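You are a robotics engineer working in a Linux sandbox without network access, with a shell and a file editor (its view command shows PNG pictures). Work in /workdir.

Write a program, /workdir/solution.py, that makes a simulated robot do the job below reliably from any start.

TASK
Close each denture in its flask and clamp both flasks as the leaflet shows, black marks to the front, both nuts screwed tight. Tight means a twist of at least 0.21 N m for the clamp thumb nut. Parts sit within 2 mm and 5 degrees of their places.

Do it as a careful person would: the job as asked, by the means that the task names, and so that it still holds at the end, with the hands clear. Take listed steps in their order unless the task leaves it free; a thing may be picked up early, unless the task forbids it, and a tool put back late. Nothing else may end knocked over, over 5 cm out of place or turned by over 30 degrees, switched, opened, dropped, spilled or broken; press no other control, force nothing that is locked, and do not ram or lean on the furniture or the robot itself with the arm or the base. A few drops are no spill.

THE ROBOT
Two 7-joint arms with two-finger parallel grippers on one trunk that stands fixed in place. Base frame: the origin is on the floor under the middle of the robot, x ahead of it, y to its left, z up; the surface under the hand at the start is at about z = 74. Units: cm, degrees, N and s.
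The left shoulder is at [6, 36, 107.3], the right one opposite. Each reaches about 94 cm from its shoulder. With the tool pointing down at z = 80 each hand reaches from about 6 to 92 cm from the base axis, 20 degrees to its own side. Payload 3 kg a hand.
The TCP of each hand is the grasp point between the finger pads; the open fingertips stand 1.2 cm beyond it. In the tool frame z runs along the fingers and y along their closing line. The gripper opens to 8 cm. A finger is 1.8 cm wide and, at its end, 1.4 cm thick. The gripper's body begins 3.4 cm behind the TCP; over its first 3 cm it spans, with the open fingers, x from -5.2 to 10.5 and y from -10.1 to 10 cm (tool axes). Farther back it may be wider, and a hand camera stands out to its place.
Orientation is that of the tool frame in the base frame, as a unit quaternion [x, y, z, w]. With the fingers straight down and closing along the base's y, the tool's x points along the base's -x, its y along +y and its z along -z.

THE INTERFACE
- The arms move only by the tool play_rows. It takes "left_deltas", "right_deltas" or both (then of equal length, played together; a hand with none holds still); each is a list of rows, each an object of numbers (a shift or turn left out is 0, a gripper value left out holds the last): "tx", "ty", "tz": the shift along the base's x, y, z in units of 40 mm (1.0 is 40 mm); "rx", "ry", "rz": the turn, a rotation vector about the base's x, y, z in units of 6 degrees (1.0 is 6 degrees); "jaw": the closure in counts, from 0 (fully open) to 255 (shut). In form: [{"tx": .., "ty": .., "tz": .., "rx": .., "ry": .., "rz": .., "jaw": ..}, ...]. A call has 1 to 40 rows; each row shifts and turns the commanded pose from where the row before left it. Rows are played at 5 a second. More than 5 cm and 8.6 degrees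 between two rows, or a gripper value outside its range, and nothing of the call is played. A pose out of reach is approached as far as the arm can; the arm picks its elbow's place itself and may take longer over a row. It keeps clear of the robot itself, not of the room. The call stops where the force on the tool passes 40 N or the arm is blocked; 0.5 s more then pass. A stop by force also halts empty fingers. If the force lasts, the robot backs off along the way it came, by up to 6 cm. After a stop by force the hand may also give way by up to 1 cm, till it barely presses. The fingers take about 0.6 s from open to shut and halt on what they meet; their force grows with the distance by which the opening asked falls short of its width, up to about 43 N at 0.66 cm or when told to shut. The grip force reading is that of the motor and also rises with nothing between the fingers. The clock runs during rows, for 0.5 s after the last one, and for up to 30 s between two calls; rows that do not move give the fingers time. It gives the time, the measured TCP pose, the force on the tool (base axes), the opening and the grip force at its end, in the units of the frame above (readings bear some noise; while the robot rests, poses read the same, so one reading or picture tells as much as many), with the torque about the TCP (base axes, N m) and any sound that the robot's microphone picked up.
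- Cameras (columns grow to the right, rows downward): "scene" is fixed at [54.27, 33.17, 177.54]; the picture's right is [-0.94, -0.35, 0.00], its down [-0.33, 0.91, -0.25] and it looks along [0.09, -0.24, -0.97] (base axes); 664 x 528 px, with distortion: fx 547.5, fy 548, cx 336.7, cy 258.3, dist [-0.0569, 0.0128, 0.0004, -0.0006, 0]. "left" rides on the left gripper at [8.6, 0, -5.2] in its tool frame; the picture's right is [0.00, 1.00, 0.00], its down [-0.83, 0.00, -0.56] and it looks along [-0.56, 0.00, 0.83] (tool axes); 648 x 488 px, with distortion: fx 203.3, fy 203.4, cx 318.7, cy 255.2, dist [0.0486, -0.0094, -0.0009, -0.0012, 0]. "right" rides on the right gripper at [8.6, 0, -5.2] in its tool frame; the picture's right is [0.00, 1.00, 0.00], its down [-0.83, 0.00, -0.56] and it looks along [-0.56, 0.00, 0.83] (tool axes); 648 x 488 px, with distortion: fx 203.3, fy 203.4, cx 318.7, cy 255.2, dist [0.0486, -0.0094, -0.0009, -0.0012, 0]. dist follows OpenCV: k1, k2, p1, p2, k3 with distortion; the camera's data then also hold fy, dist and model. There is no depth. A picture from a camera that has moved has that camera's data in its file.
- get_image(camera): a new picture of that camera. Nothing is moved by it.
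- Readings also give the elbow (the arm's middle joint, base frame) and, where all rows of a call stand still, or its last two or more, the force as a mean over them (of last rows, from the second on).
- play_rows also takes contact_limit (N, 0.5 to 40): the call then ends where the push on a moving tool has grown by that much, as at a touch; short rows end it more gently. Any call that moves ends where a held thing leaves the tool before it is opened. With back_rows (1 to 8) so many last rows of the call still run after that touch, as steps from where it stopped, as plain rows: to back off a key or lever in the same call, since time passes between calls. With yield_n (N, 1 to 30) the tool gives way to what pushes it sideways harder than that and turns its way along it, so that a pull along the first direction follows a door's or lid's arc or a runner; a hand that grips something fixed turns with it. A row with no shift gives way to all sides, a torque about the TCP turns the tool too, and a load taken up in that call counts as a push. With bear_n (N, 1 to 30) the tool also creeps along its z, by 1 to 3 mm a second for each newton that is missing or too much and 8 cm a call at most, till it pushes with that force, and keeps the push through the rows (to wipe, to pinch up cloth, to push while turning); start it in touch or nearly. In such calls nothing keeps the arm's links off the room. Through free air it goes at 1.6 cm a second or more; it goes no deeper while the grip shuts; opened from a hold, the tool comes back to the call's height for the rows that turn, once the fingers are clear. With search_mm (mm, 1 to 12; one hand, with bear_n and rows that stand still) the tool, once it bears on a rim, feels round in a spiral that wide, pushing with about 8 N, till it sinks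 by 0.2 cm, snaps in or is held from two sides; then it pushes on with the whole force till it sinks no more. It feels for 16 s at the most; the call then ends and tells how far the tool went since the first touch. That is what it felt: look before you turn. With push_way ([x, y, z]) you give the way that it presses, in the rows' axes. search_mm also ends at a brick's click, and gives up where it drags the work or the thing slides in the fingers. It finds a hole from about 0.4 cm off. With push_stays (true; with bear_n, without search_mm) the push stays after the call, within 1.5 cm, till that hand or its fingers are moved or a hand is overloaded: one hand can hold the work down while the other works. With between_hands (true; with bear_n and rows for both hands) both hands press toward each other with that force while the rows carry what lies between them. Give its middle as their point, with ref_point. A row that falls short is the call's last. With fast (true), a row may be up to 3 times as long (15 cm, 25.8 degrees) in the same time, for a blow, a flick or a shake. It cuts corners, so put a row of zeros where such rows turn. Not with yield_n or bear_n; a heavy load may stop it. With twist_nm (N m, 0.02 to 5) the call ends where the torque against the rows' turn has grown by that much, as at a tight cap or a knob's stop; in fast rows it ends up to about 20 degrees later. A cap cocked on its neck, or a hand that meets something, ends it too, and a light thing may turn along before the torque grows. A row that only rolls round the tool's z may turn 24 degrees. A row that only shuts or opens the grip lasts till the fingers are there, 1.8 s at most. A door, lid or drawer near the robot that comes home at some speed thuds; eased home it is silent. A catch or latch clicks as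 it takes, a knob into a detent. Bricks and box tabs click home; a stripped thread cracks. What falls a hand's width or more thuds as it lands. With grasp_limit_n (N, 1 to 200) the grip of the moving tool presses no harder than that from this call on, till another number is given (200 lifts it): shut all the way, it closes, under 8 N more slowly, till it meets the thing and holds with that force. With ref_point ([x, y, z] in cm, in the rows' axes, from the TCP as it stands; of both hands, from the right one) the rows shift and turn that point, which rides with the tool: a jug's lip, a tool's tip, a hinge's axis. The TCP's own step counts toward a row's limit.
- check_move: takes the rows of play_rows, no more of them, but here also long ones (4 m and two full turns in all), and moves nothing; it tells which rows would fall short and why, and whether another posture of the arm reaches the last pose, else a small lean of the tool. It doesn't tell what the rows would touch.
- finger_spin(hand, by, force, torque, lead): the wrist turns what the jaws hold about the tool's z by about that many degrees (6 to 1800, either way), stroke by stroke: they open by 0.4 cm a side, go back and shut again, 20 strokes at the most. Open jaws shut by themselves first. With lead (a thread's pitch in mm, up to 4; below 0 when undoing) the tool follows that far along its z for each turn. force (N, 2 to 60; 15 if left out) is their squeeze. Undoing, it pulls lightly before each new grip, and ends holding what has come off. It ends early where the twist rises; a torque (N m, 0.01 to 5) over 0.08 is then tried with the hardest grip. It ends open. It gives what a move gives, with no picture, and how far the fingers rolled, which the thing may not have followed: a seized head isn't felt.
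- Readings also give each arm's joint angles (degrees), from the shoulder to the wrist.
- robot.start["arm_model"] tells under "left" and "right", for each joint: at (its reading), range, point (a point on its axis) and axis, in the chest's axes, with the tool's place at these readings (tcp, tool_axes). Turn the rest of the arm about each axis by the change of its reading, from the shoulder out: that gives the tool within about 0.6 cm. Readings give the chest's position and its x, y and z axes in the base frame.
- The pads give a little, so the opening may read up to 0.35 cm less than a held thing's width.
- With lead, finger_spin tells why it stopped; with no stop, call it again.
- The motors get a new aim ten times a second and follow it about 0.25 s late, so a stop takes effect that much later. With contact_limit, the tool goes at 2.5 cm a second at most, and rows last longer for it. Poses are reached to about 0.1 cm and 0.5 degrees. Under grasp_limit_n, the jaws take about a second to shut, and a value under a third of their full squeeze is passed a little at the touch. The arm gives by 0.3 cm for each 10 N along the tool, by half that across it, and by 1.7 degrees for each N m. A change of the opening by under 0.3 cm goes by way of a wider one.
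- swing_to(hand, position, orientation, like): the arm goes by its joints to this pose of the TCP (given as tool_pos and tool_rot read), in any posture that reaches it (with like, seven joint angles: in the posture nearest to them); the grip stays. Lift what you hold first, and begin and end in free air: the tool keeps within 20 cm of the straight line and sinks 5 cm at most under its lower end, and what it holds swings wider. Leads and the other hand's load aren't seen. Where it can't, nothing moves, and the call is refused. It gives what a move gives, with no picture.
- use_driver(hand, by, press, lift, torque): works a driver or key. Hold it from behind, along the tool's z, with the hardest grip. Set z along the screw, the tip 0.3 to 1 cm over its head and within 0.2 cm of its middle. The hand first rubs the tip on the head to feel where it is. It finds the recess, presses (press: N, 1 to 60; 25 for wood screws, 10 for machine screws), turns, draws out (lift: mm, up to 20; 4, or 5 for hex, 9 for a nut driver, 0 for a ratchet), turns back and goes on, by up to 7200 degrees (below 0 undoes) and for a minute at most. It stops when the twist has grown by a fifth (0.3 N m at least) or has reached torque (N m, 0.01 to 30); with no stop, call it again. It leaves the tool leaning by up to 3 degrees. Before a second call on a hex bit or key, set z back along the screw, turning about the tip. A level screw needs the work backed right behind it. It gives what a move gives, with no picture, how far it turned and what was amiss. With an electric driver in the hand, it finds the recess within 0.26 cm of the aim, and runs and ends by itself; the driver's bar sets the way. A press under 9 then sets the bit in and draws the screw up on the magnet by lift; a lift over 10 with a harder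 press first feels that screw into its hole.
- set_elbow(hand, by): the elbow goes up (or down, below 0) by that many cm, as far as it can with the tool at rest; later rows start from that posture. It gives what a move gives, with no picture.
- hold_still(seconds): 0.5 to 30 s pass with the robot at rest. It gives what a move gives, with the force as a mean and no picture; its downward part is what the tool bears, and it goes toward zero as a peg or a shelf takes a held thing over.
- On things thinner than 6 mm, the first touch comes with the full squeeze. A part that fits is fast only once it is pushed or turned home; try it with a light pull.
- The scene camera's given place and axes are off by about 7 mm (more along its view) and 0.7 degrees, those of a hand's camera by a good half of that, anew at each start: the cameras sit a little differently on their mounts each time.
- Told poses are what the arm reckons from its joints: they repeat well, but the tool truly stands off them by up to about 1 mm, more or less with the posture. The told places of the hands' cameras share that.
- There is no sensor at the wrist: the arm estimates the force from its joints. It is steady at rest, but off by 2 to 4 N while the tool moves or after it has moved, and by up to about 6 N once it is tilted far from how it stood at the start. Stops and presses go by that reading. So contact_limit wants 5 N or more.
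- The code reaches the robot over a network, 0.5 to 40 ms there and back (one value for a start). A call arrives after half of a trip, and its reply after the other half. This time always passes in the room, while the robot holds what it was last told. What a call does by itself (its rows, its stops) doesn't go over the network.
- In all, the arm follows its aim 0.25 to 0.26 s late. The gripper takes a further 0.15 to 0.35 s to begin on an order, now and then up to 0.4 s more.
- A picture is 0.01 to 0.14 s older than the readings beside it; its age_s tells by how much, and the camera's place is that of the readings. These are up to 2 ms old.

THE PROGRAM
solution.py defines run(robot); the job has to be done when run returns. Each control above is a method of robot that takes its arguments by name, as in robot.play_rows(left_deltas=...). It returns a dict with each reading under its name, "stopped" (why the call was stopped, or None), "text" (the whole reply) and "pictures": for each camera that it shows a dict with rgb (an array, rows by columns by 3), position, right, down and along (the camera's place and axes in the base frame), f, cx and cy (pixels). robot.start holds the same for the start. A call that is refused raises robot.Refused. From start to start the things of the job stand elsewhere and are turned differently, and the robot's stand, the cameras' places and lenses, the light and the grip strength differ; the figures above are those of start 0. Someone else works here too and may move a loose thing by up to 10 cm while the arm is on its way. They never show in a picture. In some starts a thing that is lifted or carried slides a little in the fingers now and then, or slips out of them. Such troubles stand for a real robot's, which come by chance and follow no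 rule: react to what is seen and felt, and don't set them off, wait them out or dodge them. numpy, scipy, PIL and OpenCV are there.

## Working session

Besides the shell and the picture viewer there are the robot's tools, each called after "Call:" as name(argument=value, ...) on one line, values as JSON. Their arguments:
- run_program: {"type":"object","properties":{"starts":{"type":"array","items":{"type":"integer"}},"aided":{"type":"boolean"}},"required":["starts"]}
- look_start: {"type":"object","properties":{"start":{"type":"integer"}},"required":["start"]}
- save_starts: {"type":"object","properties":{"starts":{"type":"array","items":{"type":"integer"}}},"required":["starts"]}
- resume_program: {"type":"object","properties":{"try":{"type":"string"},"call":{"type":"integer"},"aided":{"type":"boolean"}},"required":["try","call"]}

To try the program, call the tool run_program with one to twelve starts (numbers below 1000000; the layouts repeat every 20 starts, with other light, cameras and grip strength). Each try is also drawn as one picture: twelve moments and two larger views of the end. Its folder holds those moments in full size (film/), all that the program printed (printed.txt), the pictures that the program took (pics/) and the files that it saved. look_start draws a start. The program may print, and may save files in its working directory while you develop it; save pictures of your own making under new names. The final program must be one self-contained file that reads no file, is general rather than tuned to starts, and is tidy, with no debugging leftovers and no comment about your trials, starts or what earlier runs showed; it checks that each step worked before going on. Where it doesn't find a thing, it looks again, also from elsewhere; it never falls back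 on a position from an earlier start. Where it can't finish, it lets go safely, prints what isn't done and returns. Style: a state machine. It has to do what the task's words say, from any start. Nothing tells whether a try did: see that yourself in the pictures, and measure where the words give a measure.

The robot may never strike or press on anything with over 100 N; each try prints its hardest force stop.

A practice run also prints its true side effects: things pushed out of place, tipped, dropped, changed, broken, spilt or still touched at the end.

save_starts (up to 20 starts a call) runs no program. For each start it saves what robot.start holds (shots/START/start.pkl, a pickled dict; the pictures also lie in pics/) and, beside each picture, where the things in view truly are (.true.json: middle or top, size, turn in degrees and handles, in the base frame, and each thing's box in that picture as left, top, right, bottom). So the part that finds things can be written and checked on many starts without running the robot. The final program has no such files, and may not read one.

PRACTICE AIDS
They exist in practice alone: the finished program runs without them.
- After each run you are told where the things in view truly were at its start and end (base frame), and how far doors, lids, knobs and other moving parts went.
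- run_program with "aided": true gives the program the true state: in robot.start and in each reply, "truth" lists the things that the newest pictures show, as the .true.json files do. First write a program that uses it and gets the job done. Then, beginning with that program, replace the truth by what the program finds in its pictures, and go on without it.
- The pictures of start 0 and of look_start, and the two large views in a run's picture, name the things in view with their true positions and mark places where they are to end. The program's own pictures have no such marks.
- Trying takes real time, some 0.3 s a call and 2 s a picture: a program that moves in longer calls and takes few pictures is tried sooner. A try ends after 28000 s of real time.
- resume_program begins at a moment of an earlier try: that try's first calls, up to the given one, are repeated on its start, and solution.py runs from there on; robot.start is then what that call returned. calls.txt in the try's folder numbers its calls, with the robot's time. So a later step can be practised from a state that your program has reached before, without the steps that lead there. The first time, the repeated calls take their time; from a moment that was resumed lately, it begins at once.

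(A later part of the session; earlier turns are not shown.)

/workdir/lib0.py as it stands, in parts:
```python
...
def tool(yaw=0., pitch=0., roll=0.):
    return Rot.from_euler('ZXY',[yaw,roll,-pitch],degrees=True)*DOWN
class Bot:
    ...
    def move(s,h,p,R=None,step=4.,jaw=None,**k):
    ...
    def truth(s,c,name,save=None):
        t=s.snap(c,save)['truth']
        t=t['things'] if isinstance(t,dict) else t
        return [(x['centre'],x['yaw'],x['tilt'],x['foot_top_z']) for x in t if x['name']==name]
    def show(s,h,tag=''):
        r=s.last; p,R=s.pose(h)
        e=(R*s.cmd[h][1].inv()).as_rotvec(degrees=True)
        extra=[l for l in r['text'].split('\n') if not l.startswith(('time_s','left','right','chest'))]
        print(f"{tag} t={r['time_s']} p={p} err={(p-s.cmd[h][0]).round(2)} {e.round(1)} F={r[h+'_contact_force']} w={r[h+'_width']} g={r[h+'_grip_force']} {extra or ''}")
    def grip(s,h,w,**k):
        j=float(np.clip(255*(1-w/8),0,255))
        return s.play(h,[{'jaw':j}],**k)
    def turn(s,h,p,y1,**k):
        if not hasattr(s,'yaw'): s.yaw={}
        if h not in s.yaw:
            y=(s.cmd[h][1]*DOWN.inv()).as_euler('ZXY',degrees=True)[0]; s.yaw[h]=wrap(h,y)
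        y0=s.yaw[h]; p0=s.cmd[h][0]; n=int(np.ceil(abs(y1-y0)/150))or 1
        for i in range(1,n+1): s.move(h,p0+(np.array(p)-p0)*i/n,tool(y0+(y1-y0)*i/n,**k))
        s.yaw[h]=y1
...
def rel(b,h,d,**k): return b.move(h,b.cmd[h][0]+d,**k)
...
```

Call:
resume_program(try="runs/013_start15", call=488, aided=true)

```text
start 15: the program ran to its end; ended at 710 s after 67 calls; force stops 0; side effects: none; picture: runs/014_start15/film.png
truly, at the start (base frame, cm): brass flask bottom middle [63.5, 19.5, 76.1], turned -90.0 degrees; pink denture middle [73.9, 29.5, 75.6], turned 111.0 degrees; brass flask ring middle [60.8, 31.4, 76.2], turned 11.0 degrees; brass flask cover middle [73.5, 20.0, 75.6], turned -90.0 degrees; silver flask bottom middle [57.9, -12.4, 76.1], turned 99.0 degrees; red denture middle [73.5, -24.0, 75.6], turned -90.0 degrees; silver flask ring middle [56.4, -22.6, 76.2], turned 179.0 degrees; silver flask cover middle [73.5, -13.0, 75.6], turned -90.0 degrees; blue press bar middle [62.0, 3.5, 75.3], turned -90.0 degrees; yellow clamp spring middle [58.1, 25.0, 75.9], turned 173.0 degrees; yellow clamp spring middle [87.8, 16.8, 75.1], turned -15.0 degrees; clamp thumb nut middle [80.2, -8.0, 75.6], turned -175.0 degrees; clamp thumb nut middle [80.0, -19.0, 75.6], turned -92.0 degrees; flask clamp base middle [74.0, 3.5, 83.0], turned -90.0 degrees; grey parts board middle [71.0, 3.5, 75.0], turned -90.0 degrees; teal t-shirt middle [68.6, -50.0, 78.5], its own corners (two of the hem, then the upper outer ends) [[73.0, -36.4, 74.6], [70.4, -50.0, 74.5], [60.9, -41.4, 74.7], [76.5, -43.0, 74.5]], the middle of its top edge [67.7, -64.0, 75.3], 13% lying open
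truly, at the end (base frame, cm): brass flask bottom middle [74.0, 3.4, 77.8], turned -90.0 degrees; brass flask ring middle [74.0, 3.4, 79.9], turned -90.0 degrees; brass flask cover middle [74.0, 3.4, 81.5], turned -90.0 degrees; silver flask bottom middle [74.1, 3.5, 83.0], turned -90.0 degrees; silver flask ring middle [74.1, 3.4, 85.1], turned -90.0 degrees; silver flask cover middle [74.1, 3.4, 86.7], turned -90.0 degrees; blue press bar middle [74.0, 3.4, 87.9], turned -90.0 degrees; yellow clamp spring middle [74.0, -2.9, 88.9], turned 175.0 degrees; yellow clamp spring middle [77.6, 19.1, 75.6], turned -155.0 degrees; clamp thumb nut middle [74.0, -2.7, 90.8], turned 163.0 degrees; flask clamp base middle [74.0, 3.5, 83.0], turned -90.0 degrees; grey parts board middle [71.0, 3.5, 75.0], turned -90.0 degrees; flask clamp leaflet middle [104.1, -2.1, 87.3], turned -101.0 degrees; folded teal t-shirt middle [75.2, 55.2, 76.9], turned -89.0 degrees; folded teal t-shirt middle [75.7, 55.7, 74.9], turned -91.0 degrees
, ('spring', [74.0, -2.8, 89.0], 176.0, 0), ('mb nut', [74.2, -2.8, 92.1], -97.0, 3), ('p base', [74.0, 3.5, 83.0], -90.0, 0)]
0 0 [73.94 -2.71 92.65] [-2.0, -0.5, 1.2]
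     [('ss bar', [74.1, 3.5, 87.4], -90.0, 0), ('spring', [74.0, -2.8, 89.0], 176.0, 0), ('mb nut', [73.9, -2.8, 92.1], -97.0, 3), ('p base', [74.0, 3.5, 83.0], -90.0, 0)]
spin t=537.9 p=[74.   -2.73 92.5 ] err=[ 0.    0.02 -0.15] [ 0.3 -0.4 -0.3] F=[-2.4, -1.0, 0.8] w=4.53 g=0.0 ['hardest press of base, trunk or arm so far: 36 N', 'stops so far: 3', 'fingers rolled: 360.0', 'strokes: 4']
     [('ss bar', [74.1, 3.5, 87.4], -90.0, 0), ('spring', [74.0, -2.8, 89.0], 176.0, 0), ('mb nut', [74.0, -2.7, 91.5], -97.0, 0), ('p base', [74.0, 3.5, 83.0], -90.0, 0)]
spin t=603.7 p=[73.96 -2.77 92.18] err=[-0.04 -0.02 -0.47] [   1.1   -0.6 -100.3] F=[-1.0, -0.4, -1.0] w=4.53 g=0.1 ['hardest press of base, trunk or arm so far: 36 N', 'stops so far: 3', 'fingers rolled: 1000.0', 'strokes: 7']
     [('ss bar', [74.0, 3.5, 87.4], -90.0, 0), ('spring', [74.0, -2.8, 89.0], 176.0, 0), ('mb nut', [74.0, -2.7, 91.2], -17.0, 0), ('p base', [74.0, 3.5, 83.0], -90.0, 0)]
spin t=668.5 p=[73.96 -2.73 91.83] err=[-0.04  0.02 -0.82] [   0.2   -0.2 -101.1] F=[-1.3, -1.0, 0.0] w=4.53 g=0.0 ['hardest press of base, trunk or arm so far: 36 N', 'stops so far: 3', 'fingers rolled: 900.0', 'strokes: 6']
     [('ss bar', [74.0, 3.5, 87.4], -90.0, 0), ('spring', [73.9, -2.8, 89.0], 176.0, 0), ('mb nut', [74.0, -2.7, 90.9], 162.0, 0), ('p base', [74.0, 3.5, 83.0], -90.0, 0)]
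spin t=707.7 p=[73.95 -2.72 91.64] err=[-0.05  0.03 -1.01] [ -0.1  -0.5 -56. ] F=[-0.1, -0.1, 0.5] w=4.53 g=0.1 ['hardest press of base, trunk or arm so far: 36 N', 'stops so far: 3', 'fingers rolled: 333.0', 'strokes: 4', 'stopped: the twist at the wrist rose to the torque asked for']
     [('ss bar', [74.0, 3.4, 87.9], -90.0, 7), ('spring', [74.0, -2.9, 88.9], 175.0, 0), ('mb nut', [74.0, -2.7, 90.8], 163.0, 0), ('p base', [74.0, 3.5, 83.0], -90.0, 0)]
dict_keys(['stopped', 'text', 'time_s', 'left_tool_pos', 'left_tool_rot', 'left_contact_force', 'left_mean force', 'left_moment', 'left_width', 'left_grip_force', 'left_joint angles', 'left_elbow', 'right_tool_pos', 'right_tool_rot', 'right_contact_force', 'right_mean force', 'right_moment', 'right_width', 'right_grip_force', 'right_joint angles', 'right_elbow', 'chest position', 'chest axes', 'hardest press of base, trunk or arm so far', 'stops so far', 'fingers rolled', 'strokes', 'truth', 'pictures'])
```

```bash
cd /workdir
cat > tmp/arm.py <<'E'
import pickle,numpy as np,cv2,itertools
ims=[]
for s,h in[(3,'left'),(7,'right'),(9,'left'),(0,'left')]:
    d=pickle.load(open(f'shots/{s}/start.pkl','rb')); p=d['pictures']['scene']; im=p['rgb'][:,:,::-1].copy()
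    K=np.array([[p['f'],0,p['cx']],[0,p['fy'],p['cy']],[0,0,1]]); R=np.array([p['right'],p['down'],p['along']])
    pr=lambda P:cv2.projectPoints((np.array(P)-p['position'])@R.T,np.zeros(3),np.zeros(3),K,p['dist'])[0][:,0].astype(np.int32)
    for h in('left','right'):
        m=d['arm_model'][h]; P=np.array(m['point'])+d['chest position']; A=np.array(m['axis'])
        W=P[5]; n=A[5]*(-1 if h=='left' else 1); f=A[4]*(1 if h=='left' else -1); u=np.cross(n,f)
        t=np.linspace(0,6.29,30)[:,None]
        for k,c in((-4.5,(0,255,0)),(4,(255,0,0)),(9,(0,255,255)),(12.5,(0,0,255))):
            cv2.polylines(im,[pr(W+n*k+5*(f*np.cos(t)+u*np.sin(t)))],0,c); cv2.polylines(im,[pr([W+n*k,W+n*k+f*20])],0,c)
    ims.append(im)
cv2.imwrite('tmp/a.png',np.vstack([np.hstack(ims[:2]),np.hstack(ims[2:])]))
E
python3 tmp/arm.py
```

```text
(no output)
```

View /workdir/tmp/a.png

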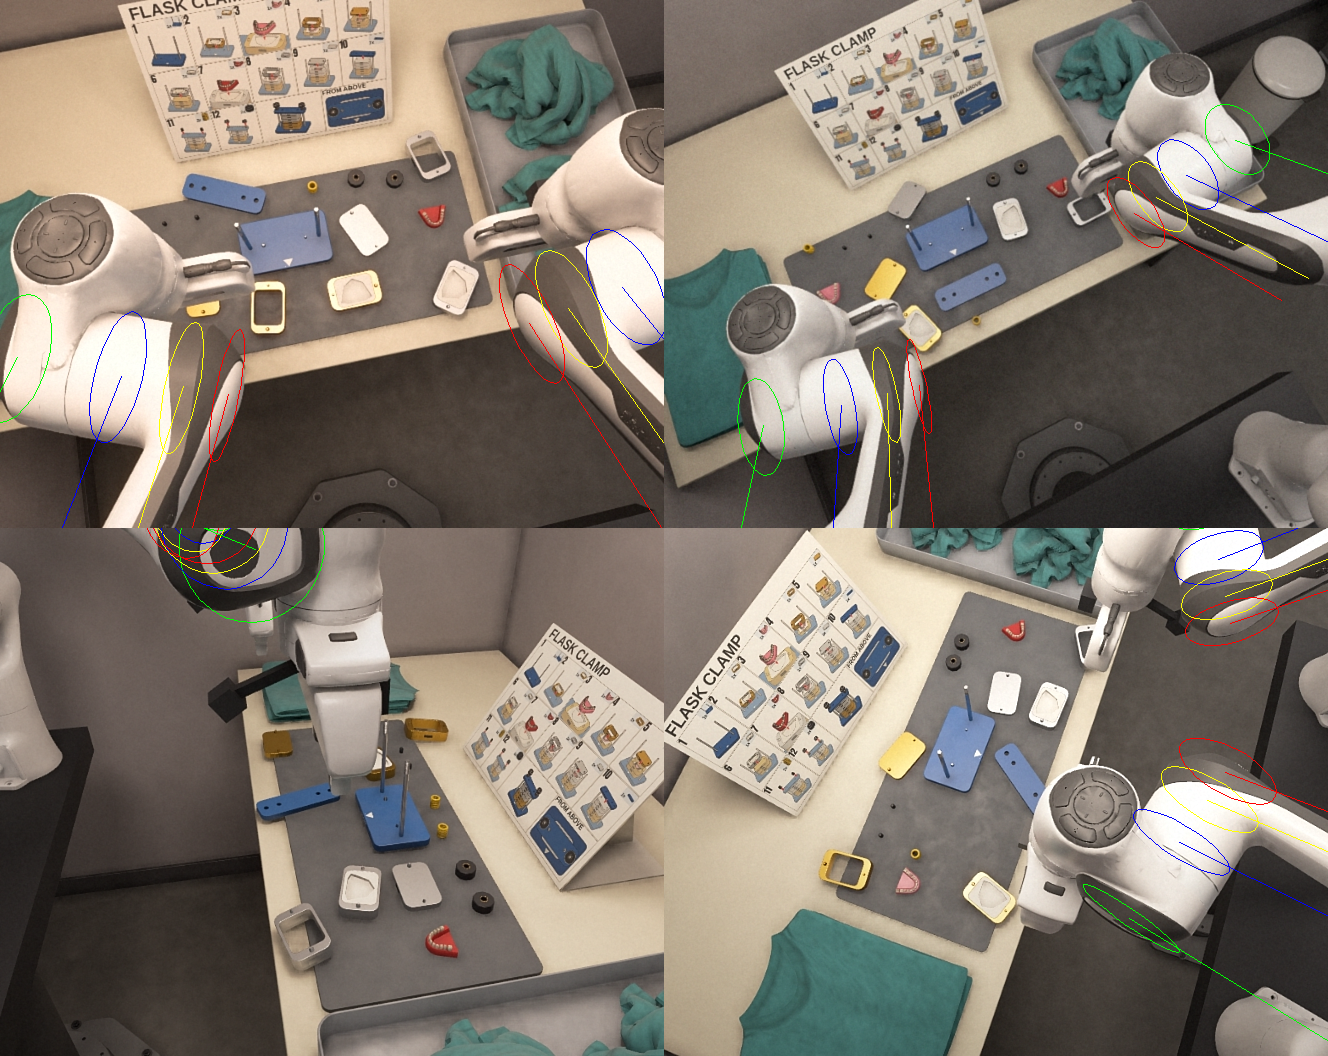

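```bash
cd /workdir; cat lib0.py > solution.py; cat >> solution.py <<'E'
def run(robot):
    b=Bot(robot); h='left'; N='brass flask cover'
    b.move('right',[55,-35,105],tool())
    t=[x for x in robot.start['truth'] if x['name']==N][0]; c=np.array(t['centre']); print(c)
    p=np.array([c[0]-1.2,c[1]+2.2,0]); a=-220
    b.turn(h,[70,20,100],-200); b.grip(h,0)
    b.turn(h,p+[0,0,96],a,pitch=-25); b.show(h); print(b.last[h+'_joint angles'])
    b.move(h,p+[0,0,79],step=1,contact_limit=8); b.show(h); print(b.last[h+'_joint angles'])
    b.move(h,p+[0,0,75],step=.15,contact_limit=6); b.show(h); print(b.truth(h,N,'touch'))
    rel(b,h,[0,0,-.3],step=.1); b.show(h); print(b.truth(h,N))
    for i in range(4):
        rel(b,h,[-.9,1.8,0],step=.4); b.show(h); print(b.truth(h,N))
    rel(b,h,[0,0,10]); print(b.truth(h,N))
E
```

```text
(no output)
```

Call:
run_program(starts=[8], aided=true)

```text
start 8: the program ran to its end; ended at 30 s after 20 calls; force stops 0; side effects: none; picture: runs/015_start8/film.png
truly, at the start (base frame, cm): brass flask bottom middle [60.1, 14.2, 76.1], turned 2.0 degrees; pink denture middle [73.5, 26.0, 75.6], turned -90.0 degrees; brass flask ring middle [63.5, 27.0, 76.2], turned -90.0 degrees; brass flask cover middle [87.3, 3.0, 75.4], turned -89.0 degrees; silver flask bottom middle [57.5, -18.0, 76.1], turned -118.0 degrees; red denture middle [73.5, -29.0, 75.6], turned -90.0 degrees; silver flask ring middle [57.0, -33.1, 76.2], turned -163.0 degrees; silver flask cover middle [73.5, -18.0, 75.6], turned -90.0 degrees; blue press bar middle [57.8, -2.1, 75.3], turned 118.0 degrees; yellow clamp spring middle [77.2, 19.2, 75.9], turned 50.0 degrees; yellow clamp spring middle [76.8, 13.9, 75.9], turned 142.0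 degrees; clamp thumb nut middle [83.2, -7.7, 75.6], turned -96.0 degrees; clamp thumb nut middle [82.8, -25.1, 75.6], turned -86.0 degrees; flask clamp base middle [74.0, -1.5, 83.0], turned -90.0 degrees; grey parts board middle [71.0, -1.5, 75.0], turned -90.0 degrees; folded teal t-shirt middle [75.1, 50.3, 76.9], turned -89.0 degrees
truly, at the end (base frame, cm): brass flask bottom middle [60.1, 14.2, 76.1], turned 2.0 degrees; pink denture middle [73.5, 26.0, 75.6], turned -90.0 degrees; brass flask ring middle [63.5, 27.0, 76.2], turned -90.0 degrees; brass flask cover middle [87.3, 3.1, 75.4], turned -89.0 degrees; silver flask bottom middle [57.5, -18.0, 76.1], turned -118.0 degrees; red denture middle [73.5, -29.0, 75.6], turned -90.0 degrees; silver flask ring middle [57.0, -33.1, 76.2], turned -163.0 degrees; silver flask cover middle [73.5, -18.0, 75.6], turned -90.0 degrees; blue press bar middle [57.8, -2.1, 75.3], turned 118.0 degrees; yellow clamp spring middle [77.2, 19.2, 75.9], turned 50.0 degrees; yellow clamp spring middle [76.8, 13.9, 75.9], turned 142.0 degrees; clamp thumb nut middle [83.2, -7.7, 75.6], turned -96.0 degrees; clamp thumb nut middle [82.8, -25.1, 75.6], turned -86.0 degrees; flask clamp base middle [74.0, -1.5, 83.0], turned -90.0 degrees; grey parts board middle [71.0, -1.5, 75.0], turned -90.0 degrees; flask clamp leaflet middle [106.4, -11.1, 87.3], turned -86.0 degrees
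[87.3  3.  75.4]
 t=10.7 p=[86.14  5.19 95.99] err=[ 0.04 -0.01 -0.01] [-0.1  0.1 -0.1] F=[-0.4, 0.6, 1.5] w=0.0 g=22.3 
[4.9, 59.6, 27.6, 55.1, -18.3, 46.0, -195.0]
 t=18.1 p=[86.15  5.15 78.98] err=[ 0.05 -0.05 -0.02] [-0.2 -0.1  0.1] F=[-0.4, -0.3, 1.5] w=0.0 g=22.0 
[7.7, 77.4, 25.3, 47.1, -20.5, 35.7, -196.7]
 t=21.4 p=[86.16  5.16 77.45] err=[ 0.06 -0.04  0.  ] [-0.2 -0.1  0.1] F=[0.3, -0.3, 1.4] w=0.0 g=22.5 ["stopped in row 14 (left hand): the force on the tool changed by as much as was asked; the commanded pose now lies on the row's line, as far along as the tool got"]
[([87.3, 3.0, 75.4], -89.0, 11, [74.0, 76.7])]
 t=22.5 p=[86.17  5.17 77.4 ] err=[ 0.07 -0.03  0.25] [-0.3  0.   0. ] F=[-2.2, 0.1, 5.6] w=0.0 g=22.5 
[([87.3, 3.0, 75.4], -89.0, 11, [74.0, 76.7])]
 t=24.2 p=[85.34  6.92 77.32] err=[ 0.14 -0.08  0.17] [-0.1  0.6  0.4] F=[7.4, -3.1, 3.8] w=0.0 g=22.0 
[([87.2, 3.1, 75.5], -89.0, 2, [74.6, 76.5])]
 t=25.9 p=[84.47  8.82 77.1 ] err=[ 0.17  0.02 -0.05] [-0.2  0.8  0.6] F=[9.7, -1.6, 2.2] w=0.0 g=21.9 
[([87.3, 3.1, 75.4], -89.0, 11, [74.0, 76.7])]
 t=27.6 p=[83.44 10.49 77.07] err=[ 0.04 -0.11 -0.08] [-0.2 -0.1  0.1] F=[0.4, -0.8, 0.4] w=0.0 g=21.8 
[([87.3, 3.1, 75.4], -89.0, 11, [74.0, 76.7])]
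 t=29.3 p=[82.58 12.38 77.18] err=[ 0.08 -0.02  0.03] [-0.1 -0.2 -0. ] F=[0.7, -1.3, 1.1] w=0.0 g=22.7 
[([87.3, 3.1, 75.4], -89.0, 11, [74.0, 76.7])]
[([87.3, 3.1, 75.4], -89.0, 11, [74.0, 76.7])]
```

```bash
cd /workdir; cat lib0.py > solution.py; cat >> solution.py <<'E'
def run(robot):
    b=Bot(robot); h='left'; N='brass flask cover'
    b.move('right',[55,-35,105],tool())
    p=np.array([87.25,6.8,0]); a=-220; R=tool(a,-38)
    p=p-R.apply([-.9,0,1.2])*[1,1,0]
    b.turn(h,[70,20,100],-200); b.grip(h,1.6)
    b.turn(h,p+[0,0,96],a,pitch=-38); b.show(h); print(b.last[h+'_joint angles'])
    b.move(h,p+[0,0,79],step=1,contact_limit=8); b.show(h); print(b.last[h+'_joint angles'],b.last[h+'_elbow'])
    b.move(h,p+[0,0,75],step=.15,contact_limit=6); b.show(h); print(b.truth(h,N,'touch'))
    rel(b,h,[0,0,.08],step=.1); b.grip(h,0); b.show(h); print(b.truth(h,N,'pinch'))
    rel(b,h,[0,0,.4],step=.2); b.show(h); print(b.truth(h,N))
    for i in range(3):
        rel(b,h,[-1.2,1.8,0],step=.4); b.show(h); print(b.truth(h,N))
    rel(b,h,[0,0,3],step=.5); b.show(h); print(b.truth(h,N))
    rel(b,h,[0,0,-3],step=.5); b.grip(h,2);rel(b,h,[0,0,8]); print(b.truth(h,N))
E
```

```text
(no output)
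```

Call:
run_program(starts=[8], aided=true)

```text
start 8: the program ran to its end; ended at 35 s after 25 calls; force stops 0; side effects: none; picture: runs/016_start8/film.png
truly, at the start (base frame, cm): brass flask bottom middle [60.1, 14.2, 76.1], turned 2.0 degrees; pink denture middle [73.5, 26.0, 75.6], turned -90.0 degrees; brass flask ring middle [63.5, 27.0, 76.2], turned -90.0 degrees; brass flask cover middle [87.3, 3.0, 75.4], turned -89.0 degrees; silver flask bottom middle [57.5, -18.0, 76.1], turned -118.0 degrees; red denture middle [73.5, -29.0, 75.6], turned -90.0 degrees; silver flask ring middle [57.0, -33.1, 76.2], turned -163.0 degrees; silver flask cover middle [73.5, -18.0, 75.6], turned -90.0 degrees; blue press bar middle [57.8, -2.1, 75.3], turned 118.0 degrees; yellow clamp spring middle [77.2, 19.2, 75.9], turned 50.0 degrees; yellow clamp spring middle [76.8, 13.9, 75.9], turned 142.0 degrees; clamp thumb nut middle [83.2, -7.7, 75.6], turned -96.0 degrees; clamp thumb nut middle [82.8, -25.1, 75.6], turned -86.0 degrees; flask clamp base middle [74.0, -1.5, 83.0], turned -90.0 degrees; grey parts board middle [71.0, -1.5, 75.0], turned -90.0 degrees; folded teal t-shirt middle [75.1, 50.3, 76.9], turned -89.0 degrees
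truly, at the end (base frame, cm): brass flask bottom middle [60.1, 14.2, 76.1], turned 2.0 degrees; pink denture middle [73.5, 26.0, 75.6], turned -90.0 degrees; brass flask ring middle [63.5, 27.0, 76.2], turned -90.0 degrees; brass flask cover middle [87.2, 3.2, 75.4], turned -87.0 degrees; silver flask bottom middle [57.5, -18.0, 76.1], turned -118.0 degrees; red denture middle [73.5, -29.0, 75.6], turned -90.0 degrees; silver flask ring middle [57.0, -33.1, 76.2], turned -163.0 degrees; silver flask cover middle [73.5, -18.0, 75.6], turned -90.0 degrees; blue press bar middle [57.8, -2.1, 75.3], turned 118.0 degrees; yellow clamp spring middle [77.2, 19.2, 75.9], turned 50.0 degrees; yellow clamp spring middle [76.8, 13.9, 75.9], turned 142.0 degrees; clamp thumb nut middle [83.2, -7.7, 75.6], turned -96.0 degrees; clamp thumb nut middle [82.8, -25.1, 75.6], turned -86.0 degrees; flask clamp base middle [74.0, -1.5, 83.0], turned -90.0 degrees; grey parts board middle [71.0, -1.5, 75.0], turned -90.0 degrees; flask clamp leaflet middle [106.4, -11.1, 87.3], turned -86.0 degrees
 t=10.9 p=[87.27  6.79 95.87] err=[ 0.04 -0.03 -0.13] [ 0.1  0.4 -0.1] F=[-0.6, 0.4, 2.4] w=1.63 g=0.0 
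[-2.0, 57.3, 31.5, 67.7, -16.6, 26.0, -199.0]
 t=18.2 p=[87.26  6.78 78.89] err=[ 0.03 -0.04 -0.11] [ 0.   0.2 -0.1] F=[0.1, -0.2, 1.8] w=1.63 g=0.1 
[0.7, 77.6, 31.1, 56.6, -22.8, 17.6, -200.6] [38.31, 31.37, 107.19]
 t=21.8 p=[87.34  6.78 77.31] err=[ 0.11 -0.04  0.  ] [-0.   0.2  0. ] F=[1.4, 0.0, 2.5] w=1.63 g=0.2 ["stopped in row 15 (left hand): the force on the tool changed by as much as was asked; the commanded pose now lies on the row's line, as far along as the tool got"]
[([87.3, 3.0, 75.4], -89.0, 11, [74.0, 76.7])]
 t=23.6 p=[87.38  6.74 77.47] err=[ 0.15 -0.08  0.08] [-0.1  0.   0. ] F=[2.7, -0.3, 3.6] w=0.0 g=22.2 
[([87.2, 3.1, 75.4], -88.0, 11, [74.0, 76.8])]
 t=24.7 p=[87.3   6.79 77.65] err=[ 0.07 -0.03 -0.14] [-0.   0.2  0. ] F=[1.5, 0.6, 0.9] w=0.0 g=22.5 
[([87.2, 3.1, 75.4], -87.0, 11, [74.0, 76.8])]
 t=26.4 p=[86.06  8.61 77.7 ] err=[ 0.03 -0.01 -0.09] [0.1 0.2 0. ] F=[2.0, -1.1, 0.4] w=0.0 g=22.0 
[([87.2, 3.2, 75.4], -87.0, 11, [74.0, 76.8])]
 t=28.1 p=[84.92 10.35 77.71] err=[ 0.09 -0.07 -0.08] [0.1 0.2 0. ] F=[0.5, 0.1, 1.2] w=0.0 g=22.9 
[([87.2, 3.2, 75.4], -87.0, 11, [74.0, 76.8])]
 t=29.8 p=[83.64 12.1  77.7 ] err=[ 0.01 -0.12 -0.09] [0.1 0.1 0.1] F=[1.3, 0.7, 0.5] w=0.0 g=22.6 
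[([87.2, 3.2, 75.4], -87.0, 11, [74.0, 76.8])]
 t=31.5 p=[83.69 12.21 80.66] err=[ 0.06 -0.01 -0.13] [0.1 0.1 0.1] F=[1.3, 0.6, 0.7] w=0.0 g=22.9 
[([87.2, 3.2, 75.4], -87.0, 11, [74.0, 76.8])]
[([87.2, 3.2, 75.4], -87.0, 11, [74.0, 76.8])]
```

```bash
cd /workdir && ls && cat lib0.py && cat meas.py && ls tmp runs
```

```text
lib0.py
meas.py
pics
runs
shots
solution.py
start0
tmp
import numpy as np, cv2, pickle, time
from scipy.spatial.transform import Rotation as Rot
DOWN = Rot.from_quat([0,1,0,0])
def tool(yaw=0., pitch=0., roll=0.):
    return Rot.from_euler('ZXY',[yaw,roll,-pitch],degrees=True)*DOWN
class Bot:
    def __init__(s, robot):
        s.r=robot; s.last=robot.start; s.n=0
        s.cmd={h:s.pose(h) for h in('left','right')}
    def pose(s,h):
        return np.array(s.last[h+'_tool_pos'],float), Rot.from_quat(s.last[h+'_tool_rot'])
    def rows(s,h,p,R=None,step=4.,ang=8.,jaw=None):
        p0,R0=s.cmd[h]
        d=np.array(p,float)-p0
        rv=np.zeros(3) if R is None else (R*R0.inv()).as_rotvec(degrees=True)
        n=int(max(1,np.ceil(np.linalg.norm(d)/step),np.ceil(np.linalg.norm(rv)/ang)))
        row=dict(zip(('tx','ty','tz','rx','ry','rz'),map(float,[*(d/n/4),*(rv/n/6)])))
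        if jaw is not None: row['jaw']=jaw
        return [dict(row) for _ in range(n)]
    def play(s,h,rows,**k):
        for i in range(0,len(rows),40):
            s.last=s.r.play_rows(**{h+'_deltas':rows[i:i+40]},**k)
            if s.last['stopped']: break
        return s.last
    def move(s,h,p,R=None,step=4.,jaw=None,**k):
        p0,R0=s.cmd[h]
        r=s.play(h,s.rows(h,p,R,step,jaw=jaw),**k)
        p=np.array(p,float); R=R if R is not None else R0
        if r['stopped']:
            d=p-p0; t=(s.pose(h)[0]-p0)@d/max(d@d,1e-9)
            s.cmd[h]=(p0+t*d,Rot.from_rotvec((R*R0.inv()).as_rotvec()*t)*R0)
        else: s.cmd[h]=(p,R)
        return r
    def snap(s,c,name=None):
        r=s.r.get_image(camera=c)
        pic=dict(r['pictures'][c])
        pic['truth']=r.get('truth')
        pic['read']={k:v for k,v in s.last.items() if k not in('pictures','text','truth','arm_model')}
        if name: pickle.dump(pic,open(f'{name}.pkl','wb'))
        return pic
    def truth(s,c,name,save=None):
        t=s.snap(c,save)['truth']
        t=t['things'] if isinstance(t,dict) else t
        return [(x['centre'],x['yaw'],x['tilt'],x['foot_top_z']) for x in t if x['name']==name]
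    def show(s,h,tag=''):
        r=s.last; p,R=s.pose(h)
        e=(R*s.cmd[h][1].inv()).as_rotvec(degrees=True)
        extra=[l for l in r['text'].split('\n') if not l.startswith(('time_s','left','right','chest'))]
        print(f"{tag} t={r['time_s']} p={p} err={(p-s.cmd[h][0]).round(2)} {e.round(1)} F={r[h+'_contact_force']} w={r[h+'_width']} g={r[h+'_grip_force']} {extra or ''}")
    def grip(s,h,w,**k):
        j=float(np.clip(255*(1-w/8),0,255))
        return s.play(h,[{'jaw':j}],**k)
    def turn(s,h,p,y1,**k):
        if not hasattr(s,'yaw'): s.yaw={}
        if h not in s.yaw:
            y=(s.cmd[h][1]*DOWN.inv()).as_euler('ZXY',degrees=True)[0]; s.yaw[h]=wrap(h,y)
        y0=s.yaw[h]; p0=s.cmd[h][0]; n=int(np.ceil(abs(y1-y0)/150))or 1
        for i in range(1,n+1): s.move(h,p0+(np.array(p)-p0)*i/n,tool(y0+(y1-y0)*i/n,**k))
        s.yaw[h]=y1
def wrap(h,y): return (y+245)%360-245 if h=='left' else (y+115)%360-115

def settle(b,h,p,R,zs=(1.6,1.0,.5,0)):
    """come down to p, steering out the measured error"""
    dp=np.zeros(3); dR=Rot.identity()
    for z in zs:
        b.move(h,p+dp+[0,0,z],dR*R,step=2)
        q,Q=b.pose(h); e=p+[0,0,z]-q; er=R*Q.inv()
        dp+=.7*e
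        LOG.append(f'{e.round(2)} {er.as_rotvec(degrees=True).round(1)}')
    open('settle.txt','a').write(' '.join(LOG)+'\n'); LOG.clear()
LOG=[]
def rel(b,h,d,**k): return b.move(h,b.cmd[h][0]+d,**k)
def pick(b,h,name,tip,dyaw=0,force=200,idx=0,yaw=None,opening=8,shift=0,at=None,up=96,pitch=0):
  for _ in range(3):
    t=[x for x in b.r.start['truth'] if x['name']==name][idx] if at is None else {'centre':[*at[:2],75],'yaw':at[2]}
    c=np.array(t['centre']); a=wrap(h,t['yaw']+dyaw) if yaw is None else yaw
    sh=lambda: tool(a).apply([shift,0,0])
    b.turn(h,[c[0],c[1],96]+sh(),a,pitch=pitch); b.move(h,[c[0],c[1],83]+sh(),jaw=255*(1-opening/8))
    t=min(b.truth(h,name),key=lambda t:np.linalg.norm(t[0]-c)); c=np.array(t[0]); a=wrap(h,t[1]+dyaw) if yaw is None else yaw
    at=[c[0],c[1],t[1]]
    b.turn(h,[c[0],c[1],81]+sh(),a,pitch=pitch); settle(b,h,np.array([c[0],c[1],t[3][0]+1.2+tip])+sh(),tool(a,pitch),(1.2,.6,0))
    b.grip(h,0,grasp_limit_n=force); q,Q=b.pose(h); ox=Q.inv().apply(c-q)[0]
    rel(b,h,[0,0,up-q[2]]); print(name,b.last[h+'_width'],b.last['stopped'],round(ox,2),b.last[h+'_contact_force'])
    if b.last[h+'_width']>1: break
  b.snap(h,'held_'+name.replace(' ','_')+str(idx))
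  return ox
def trim(b,h,p,R,tol=.03):
    p=np.array(p,float); b.move(h,p,R); E=[]
    for i in range(8):
        q,Q=b.pose(h); pc,Rc=b.cmd[h]
        E.append([*(q-pc),*(Q*Rc.inv()).as_rotvec(degrees=True)])
        e=np.array([*(q-p),*(Q*R.inv()).as_rotvec(degrees=True)])
        bad=np.abs(e)>[tol,tol,.2,.5,.5,.2]
        if not bad.any(): break
        d=(np.array([*(p-pc),*(R*Rc.inv()).as_rotvec(degrees=True)])-np.mean(E,0))*bad
        b.move(h,pc+d[:3],Rot.from_rotvec(d[3:],degrees=True)*Rc)
    return i
import numpy as np, cv2, pickle
from scipy.spatial.transform import Rotation as Rot
from scipy.optimize import least_squares
class View:
    def __init__(s,f):
        p=pickle.load(open(f,'rb')); s.pic=p; s.rgb=p['rgb']; s.img=cv2.GaussianBlur(p['rgb'].astype(np.float32),(0,0),.7)
        s.R=np.array([p['right'],p['down'],p['along']]).T; s.p=np.array(p['position'])
    def cam(s,c):
        return s.p+s.R@c[:3], s.R@Rot.from_rotvec(np.radians(c[3:])).as_matrix()
    def proj(s,P,c):
        o,R=s.cam(c); q=(P-o)@R; x=q[...,0]/q[...,2]; y=q[...,1]/q[...,2]
        k1,k2,p1,p2,k3=s.pic['dist']; r=x*x+y*y; g=1+r*(k1+r*k2)
        return np.stack([(x*g+2*p1*x*y+p2*(r+2*x*x))*s.pic['f']+s.pic['cx'],(y*g+p1*(r+2*y*y)+2*p2*x*y)*s.pic['fy']+s.pic['cy']],-1)
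    def samp(s,uv,img=None):
        uv=uv.astype(np.float32)
        return cv2.remap(s.img if img is None else img,uv[...,0],uv[...,1],cv2.INTER_CUBIC,borderMode=cv2.BORDER_REPLICATE)
    def edges(s,uv,n,W):
        o=np.arange(-W-1,W+1.01,.5); pr=s.samp(uv[:,None]+n[:,None]*o[None,:,None])
        g=np.linalg.norm(pr[:,2:]-pr[:,:-2],axis=2); o=o[1:-1]
        pk=(g[:,1:-1]>=g[:,:-2])&(g[:,1:-1]>=g[:,2:])
        sc=pk*np.sqrt(g[:,1:-1])*np.exp(-.5*(o[1:-1]/W*1.3)**2); i=sc.argmax(1)+1; k=np.arange(len(i))
        a,b,c=g[k,i-1],g[k,i],g[k,i+1]
        d=o[i]+.5*np.clip(.5*(a-c)/np.minimum(a-2*b+c,-1e-6),-.5,.5)
        return d,np.minimum(b/8,1)*(sc.max(1)>0)
def rrect(a,b,r,z,n=(14,8,5),c=(0,0)):
    P=[];N=[]
    for q,(sx,sy) in enumerate([(1,1),(-1,1),(-1,-1),(1,-1)]):
        for t in (np.arange(n[2])+.5)/n[2]:
            an=(q+t)*np.pi/2; N.append([np.cos(an),np.sin(an),0]); P.append([sx*(a-r)+r*np.cos(an),sy*(b-r)+r*np.sin(an),z])
    for s in(1,-1):
        for t in (np.arange(n[0])+.5)/max(n[0],1)*2-1: P.append([t*(a-r),s*b,z]);N.append([0,s,0])
        for t in (np.arange(n[1])+.5)/max(n[1],1)*2-1: P.append([s*a,t*(b-r),z]);N.append([s,0,0])
    P=np.array(P)+[*c,0];N=np.array(N,float)
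    return P,np.cross([0,0,1],N),N
def circ(x,y,r,z): return rrect(r,r,r,z,(0,0,5),(x,y))
def poly(V,n=6):
    V=np.array(V,float);P=[];T=[]
    for a,b in zip(V,np.roll(V,-1,0)):
        for t in (np.arange(n)+1)/(n+1): P.append(a+(b-a)*t);T.append((b-a)/np.linalg.norm(b-a))
    return np.array(P),np.array(T),np.tile([0,0,1.],(len(P),1))
def top(e): return e[0],e[1],np.tile([0,0,1.],(len(e[0]),1))
def face(e,n): return e[0],e[1],np.tile(n,(len(e[0]),1))
def cyl(x,y,r,z0,z1,eye,n=12):
    d=eye[:2]-[x,y];D=np.linalg.norm(d);a=np.arctan2(d[1],d[0]);b=np.arccos(min(r/D,1));P=[]
    for s in(1,-1):
        for z in np.linspace(z0,z1,n):P.append([x+r*np.cos(a+s*b),y+r*np.sin(a+s*b),z])
    return np.array(P),np.tile([0,0,1.],(2*n,1)),np.tile([*d/D,0],(2*n,1))
def solve(par,free,obs,Ws=(10,8,5,3,2,2),out=None,crop=None):
    """obs: (view, camname, model(par,eye), posename)"""
    par={k:np.atleast_1d(np.array(v,float)) for k,v in par.items()}
    fr=[(f,slice(None)) if isinstance(f,str) else f for f in free]
    def setx(x):
        i=0
        for k,sl in fr:
            n=len(par[k][sl]); par[k][sl]=x[i:i+n]; i+=n
    def pts(o):
        v,c,m,pn=o; q=par[pn]; R=Rot.from_euler('z',q[3],degrees=True).as_matrix(); eye=(v.cam(par[c])[0]-q[:3])@R
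        P,T,N=[np.vstack(a) for a in zip(*m(par,eye))]
        return v.proj(P@R.T+q[:3],par[c]),v.proj((P+.01*T)@R.T+q[:3],par[c]),((eye-P)*N).sum(1)/np.linalg.norm(eye-P,axis=1)>.12
    x=np.concatenate([par[k][sl] for k,sl in fr])
    for W in Ws:
        M=[]
        for o in obs:
            uv,u2,vis=pts(o); t=u2-uv; t/=np.linalg.norm(t,axis=1)[:,None]; n=t[:,::-1]*[1,-1]
            d,w=o[0].edges(uv,n,W); vis&=(uv[:,0]>3)&(uv[:,0]<644)&(uv[:,1]>3)&(uv[:,1]<425)
            M.append((uv+n*d[:,None],n,w*vis))
        def res(x):
            setx(x); return np.concatenate([((pts(o)[0]-m[0])*m[1]).sum(1)*m[2] for o,m in zip(obs,M)])
        r=least_squares(res,x,loss='cauchy',f_scale=max(W/6,.3),max_nfev=8,diff_step=None); x=r.x; setx(x)
    print('median res',np.median(np.abs(r.fun[r.fun!=0])).round(3))
    for k,sl in fr: print(k,par[k].round(3).tolist())
    if out:
        ims=[]
        for o in obs:
            uv,_,vis=pts(o); uv=uv[vis]; c=(uv.min(0)+uv.max(0))/2; h=(uv.max(0)-uv.min(0)).max()/2+8; S=380; k=S/2/h
            A=np.array([[k,0,S/2-k*c[0]],[0,k,S/2-k*c[1]]]); im=cv2.warpAffine(o[0].rgb[:,:,::-1].copy(),A,(S,S),flags=cv2.INTER_CUBIC)
            for p in uv: cv2.circle(im,tuple(np.round(A@[*p,1]).astype(int)),1,(0,255,0),-1)
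            ims.append(im)
        while len(ims)%4: ims.append(ims[0]*0)
        cv2.imwrite(out,np.vstack([np.hstack(ims[i:i+4]) for i in range(0,len(ims),4)]))
    return par
def ortho(v,c,q,z,ext,k):
    R=Rot.from_euler('z',q[3],degrees=True).as_matrix()
    X,Y=np.meshgrid(np.arange(-ext[0]*k,ext[0]*k+1)/k,-np.arange(-ext[1]*k,ext[1]*k+1)/k)
    return v.samp(v.proj(np.stack([X,Y,X*0+z],-1)@R.T+q[:3],np.array(c)),v.rgb)[:,:,::-1].copy()
runs:
002_start1
003_start0
004_start0
005_start0
006_start0
007_start0
008_start0
009_start0
010_start0
011_start15
012_start15
013_start15
014_start15
015_start8
016_start8

tmp:
a.png
arm.py
b.png
c.py
m.py
m0.png
m1.png
m1.py
m2.py
par.pkl
par2.pkl
t.py
tri.py
v.py
```

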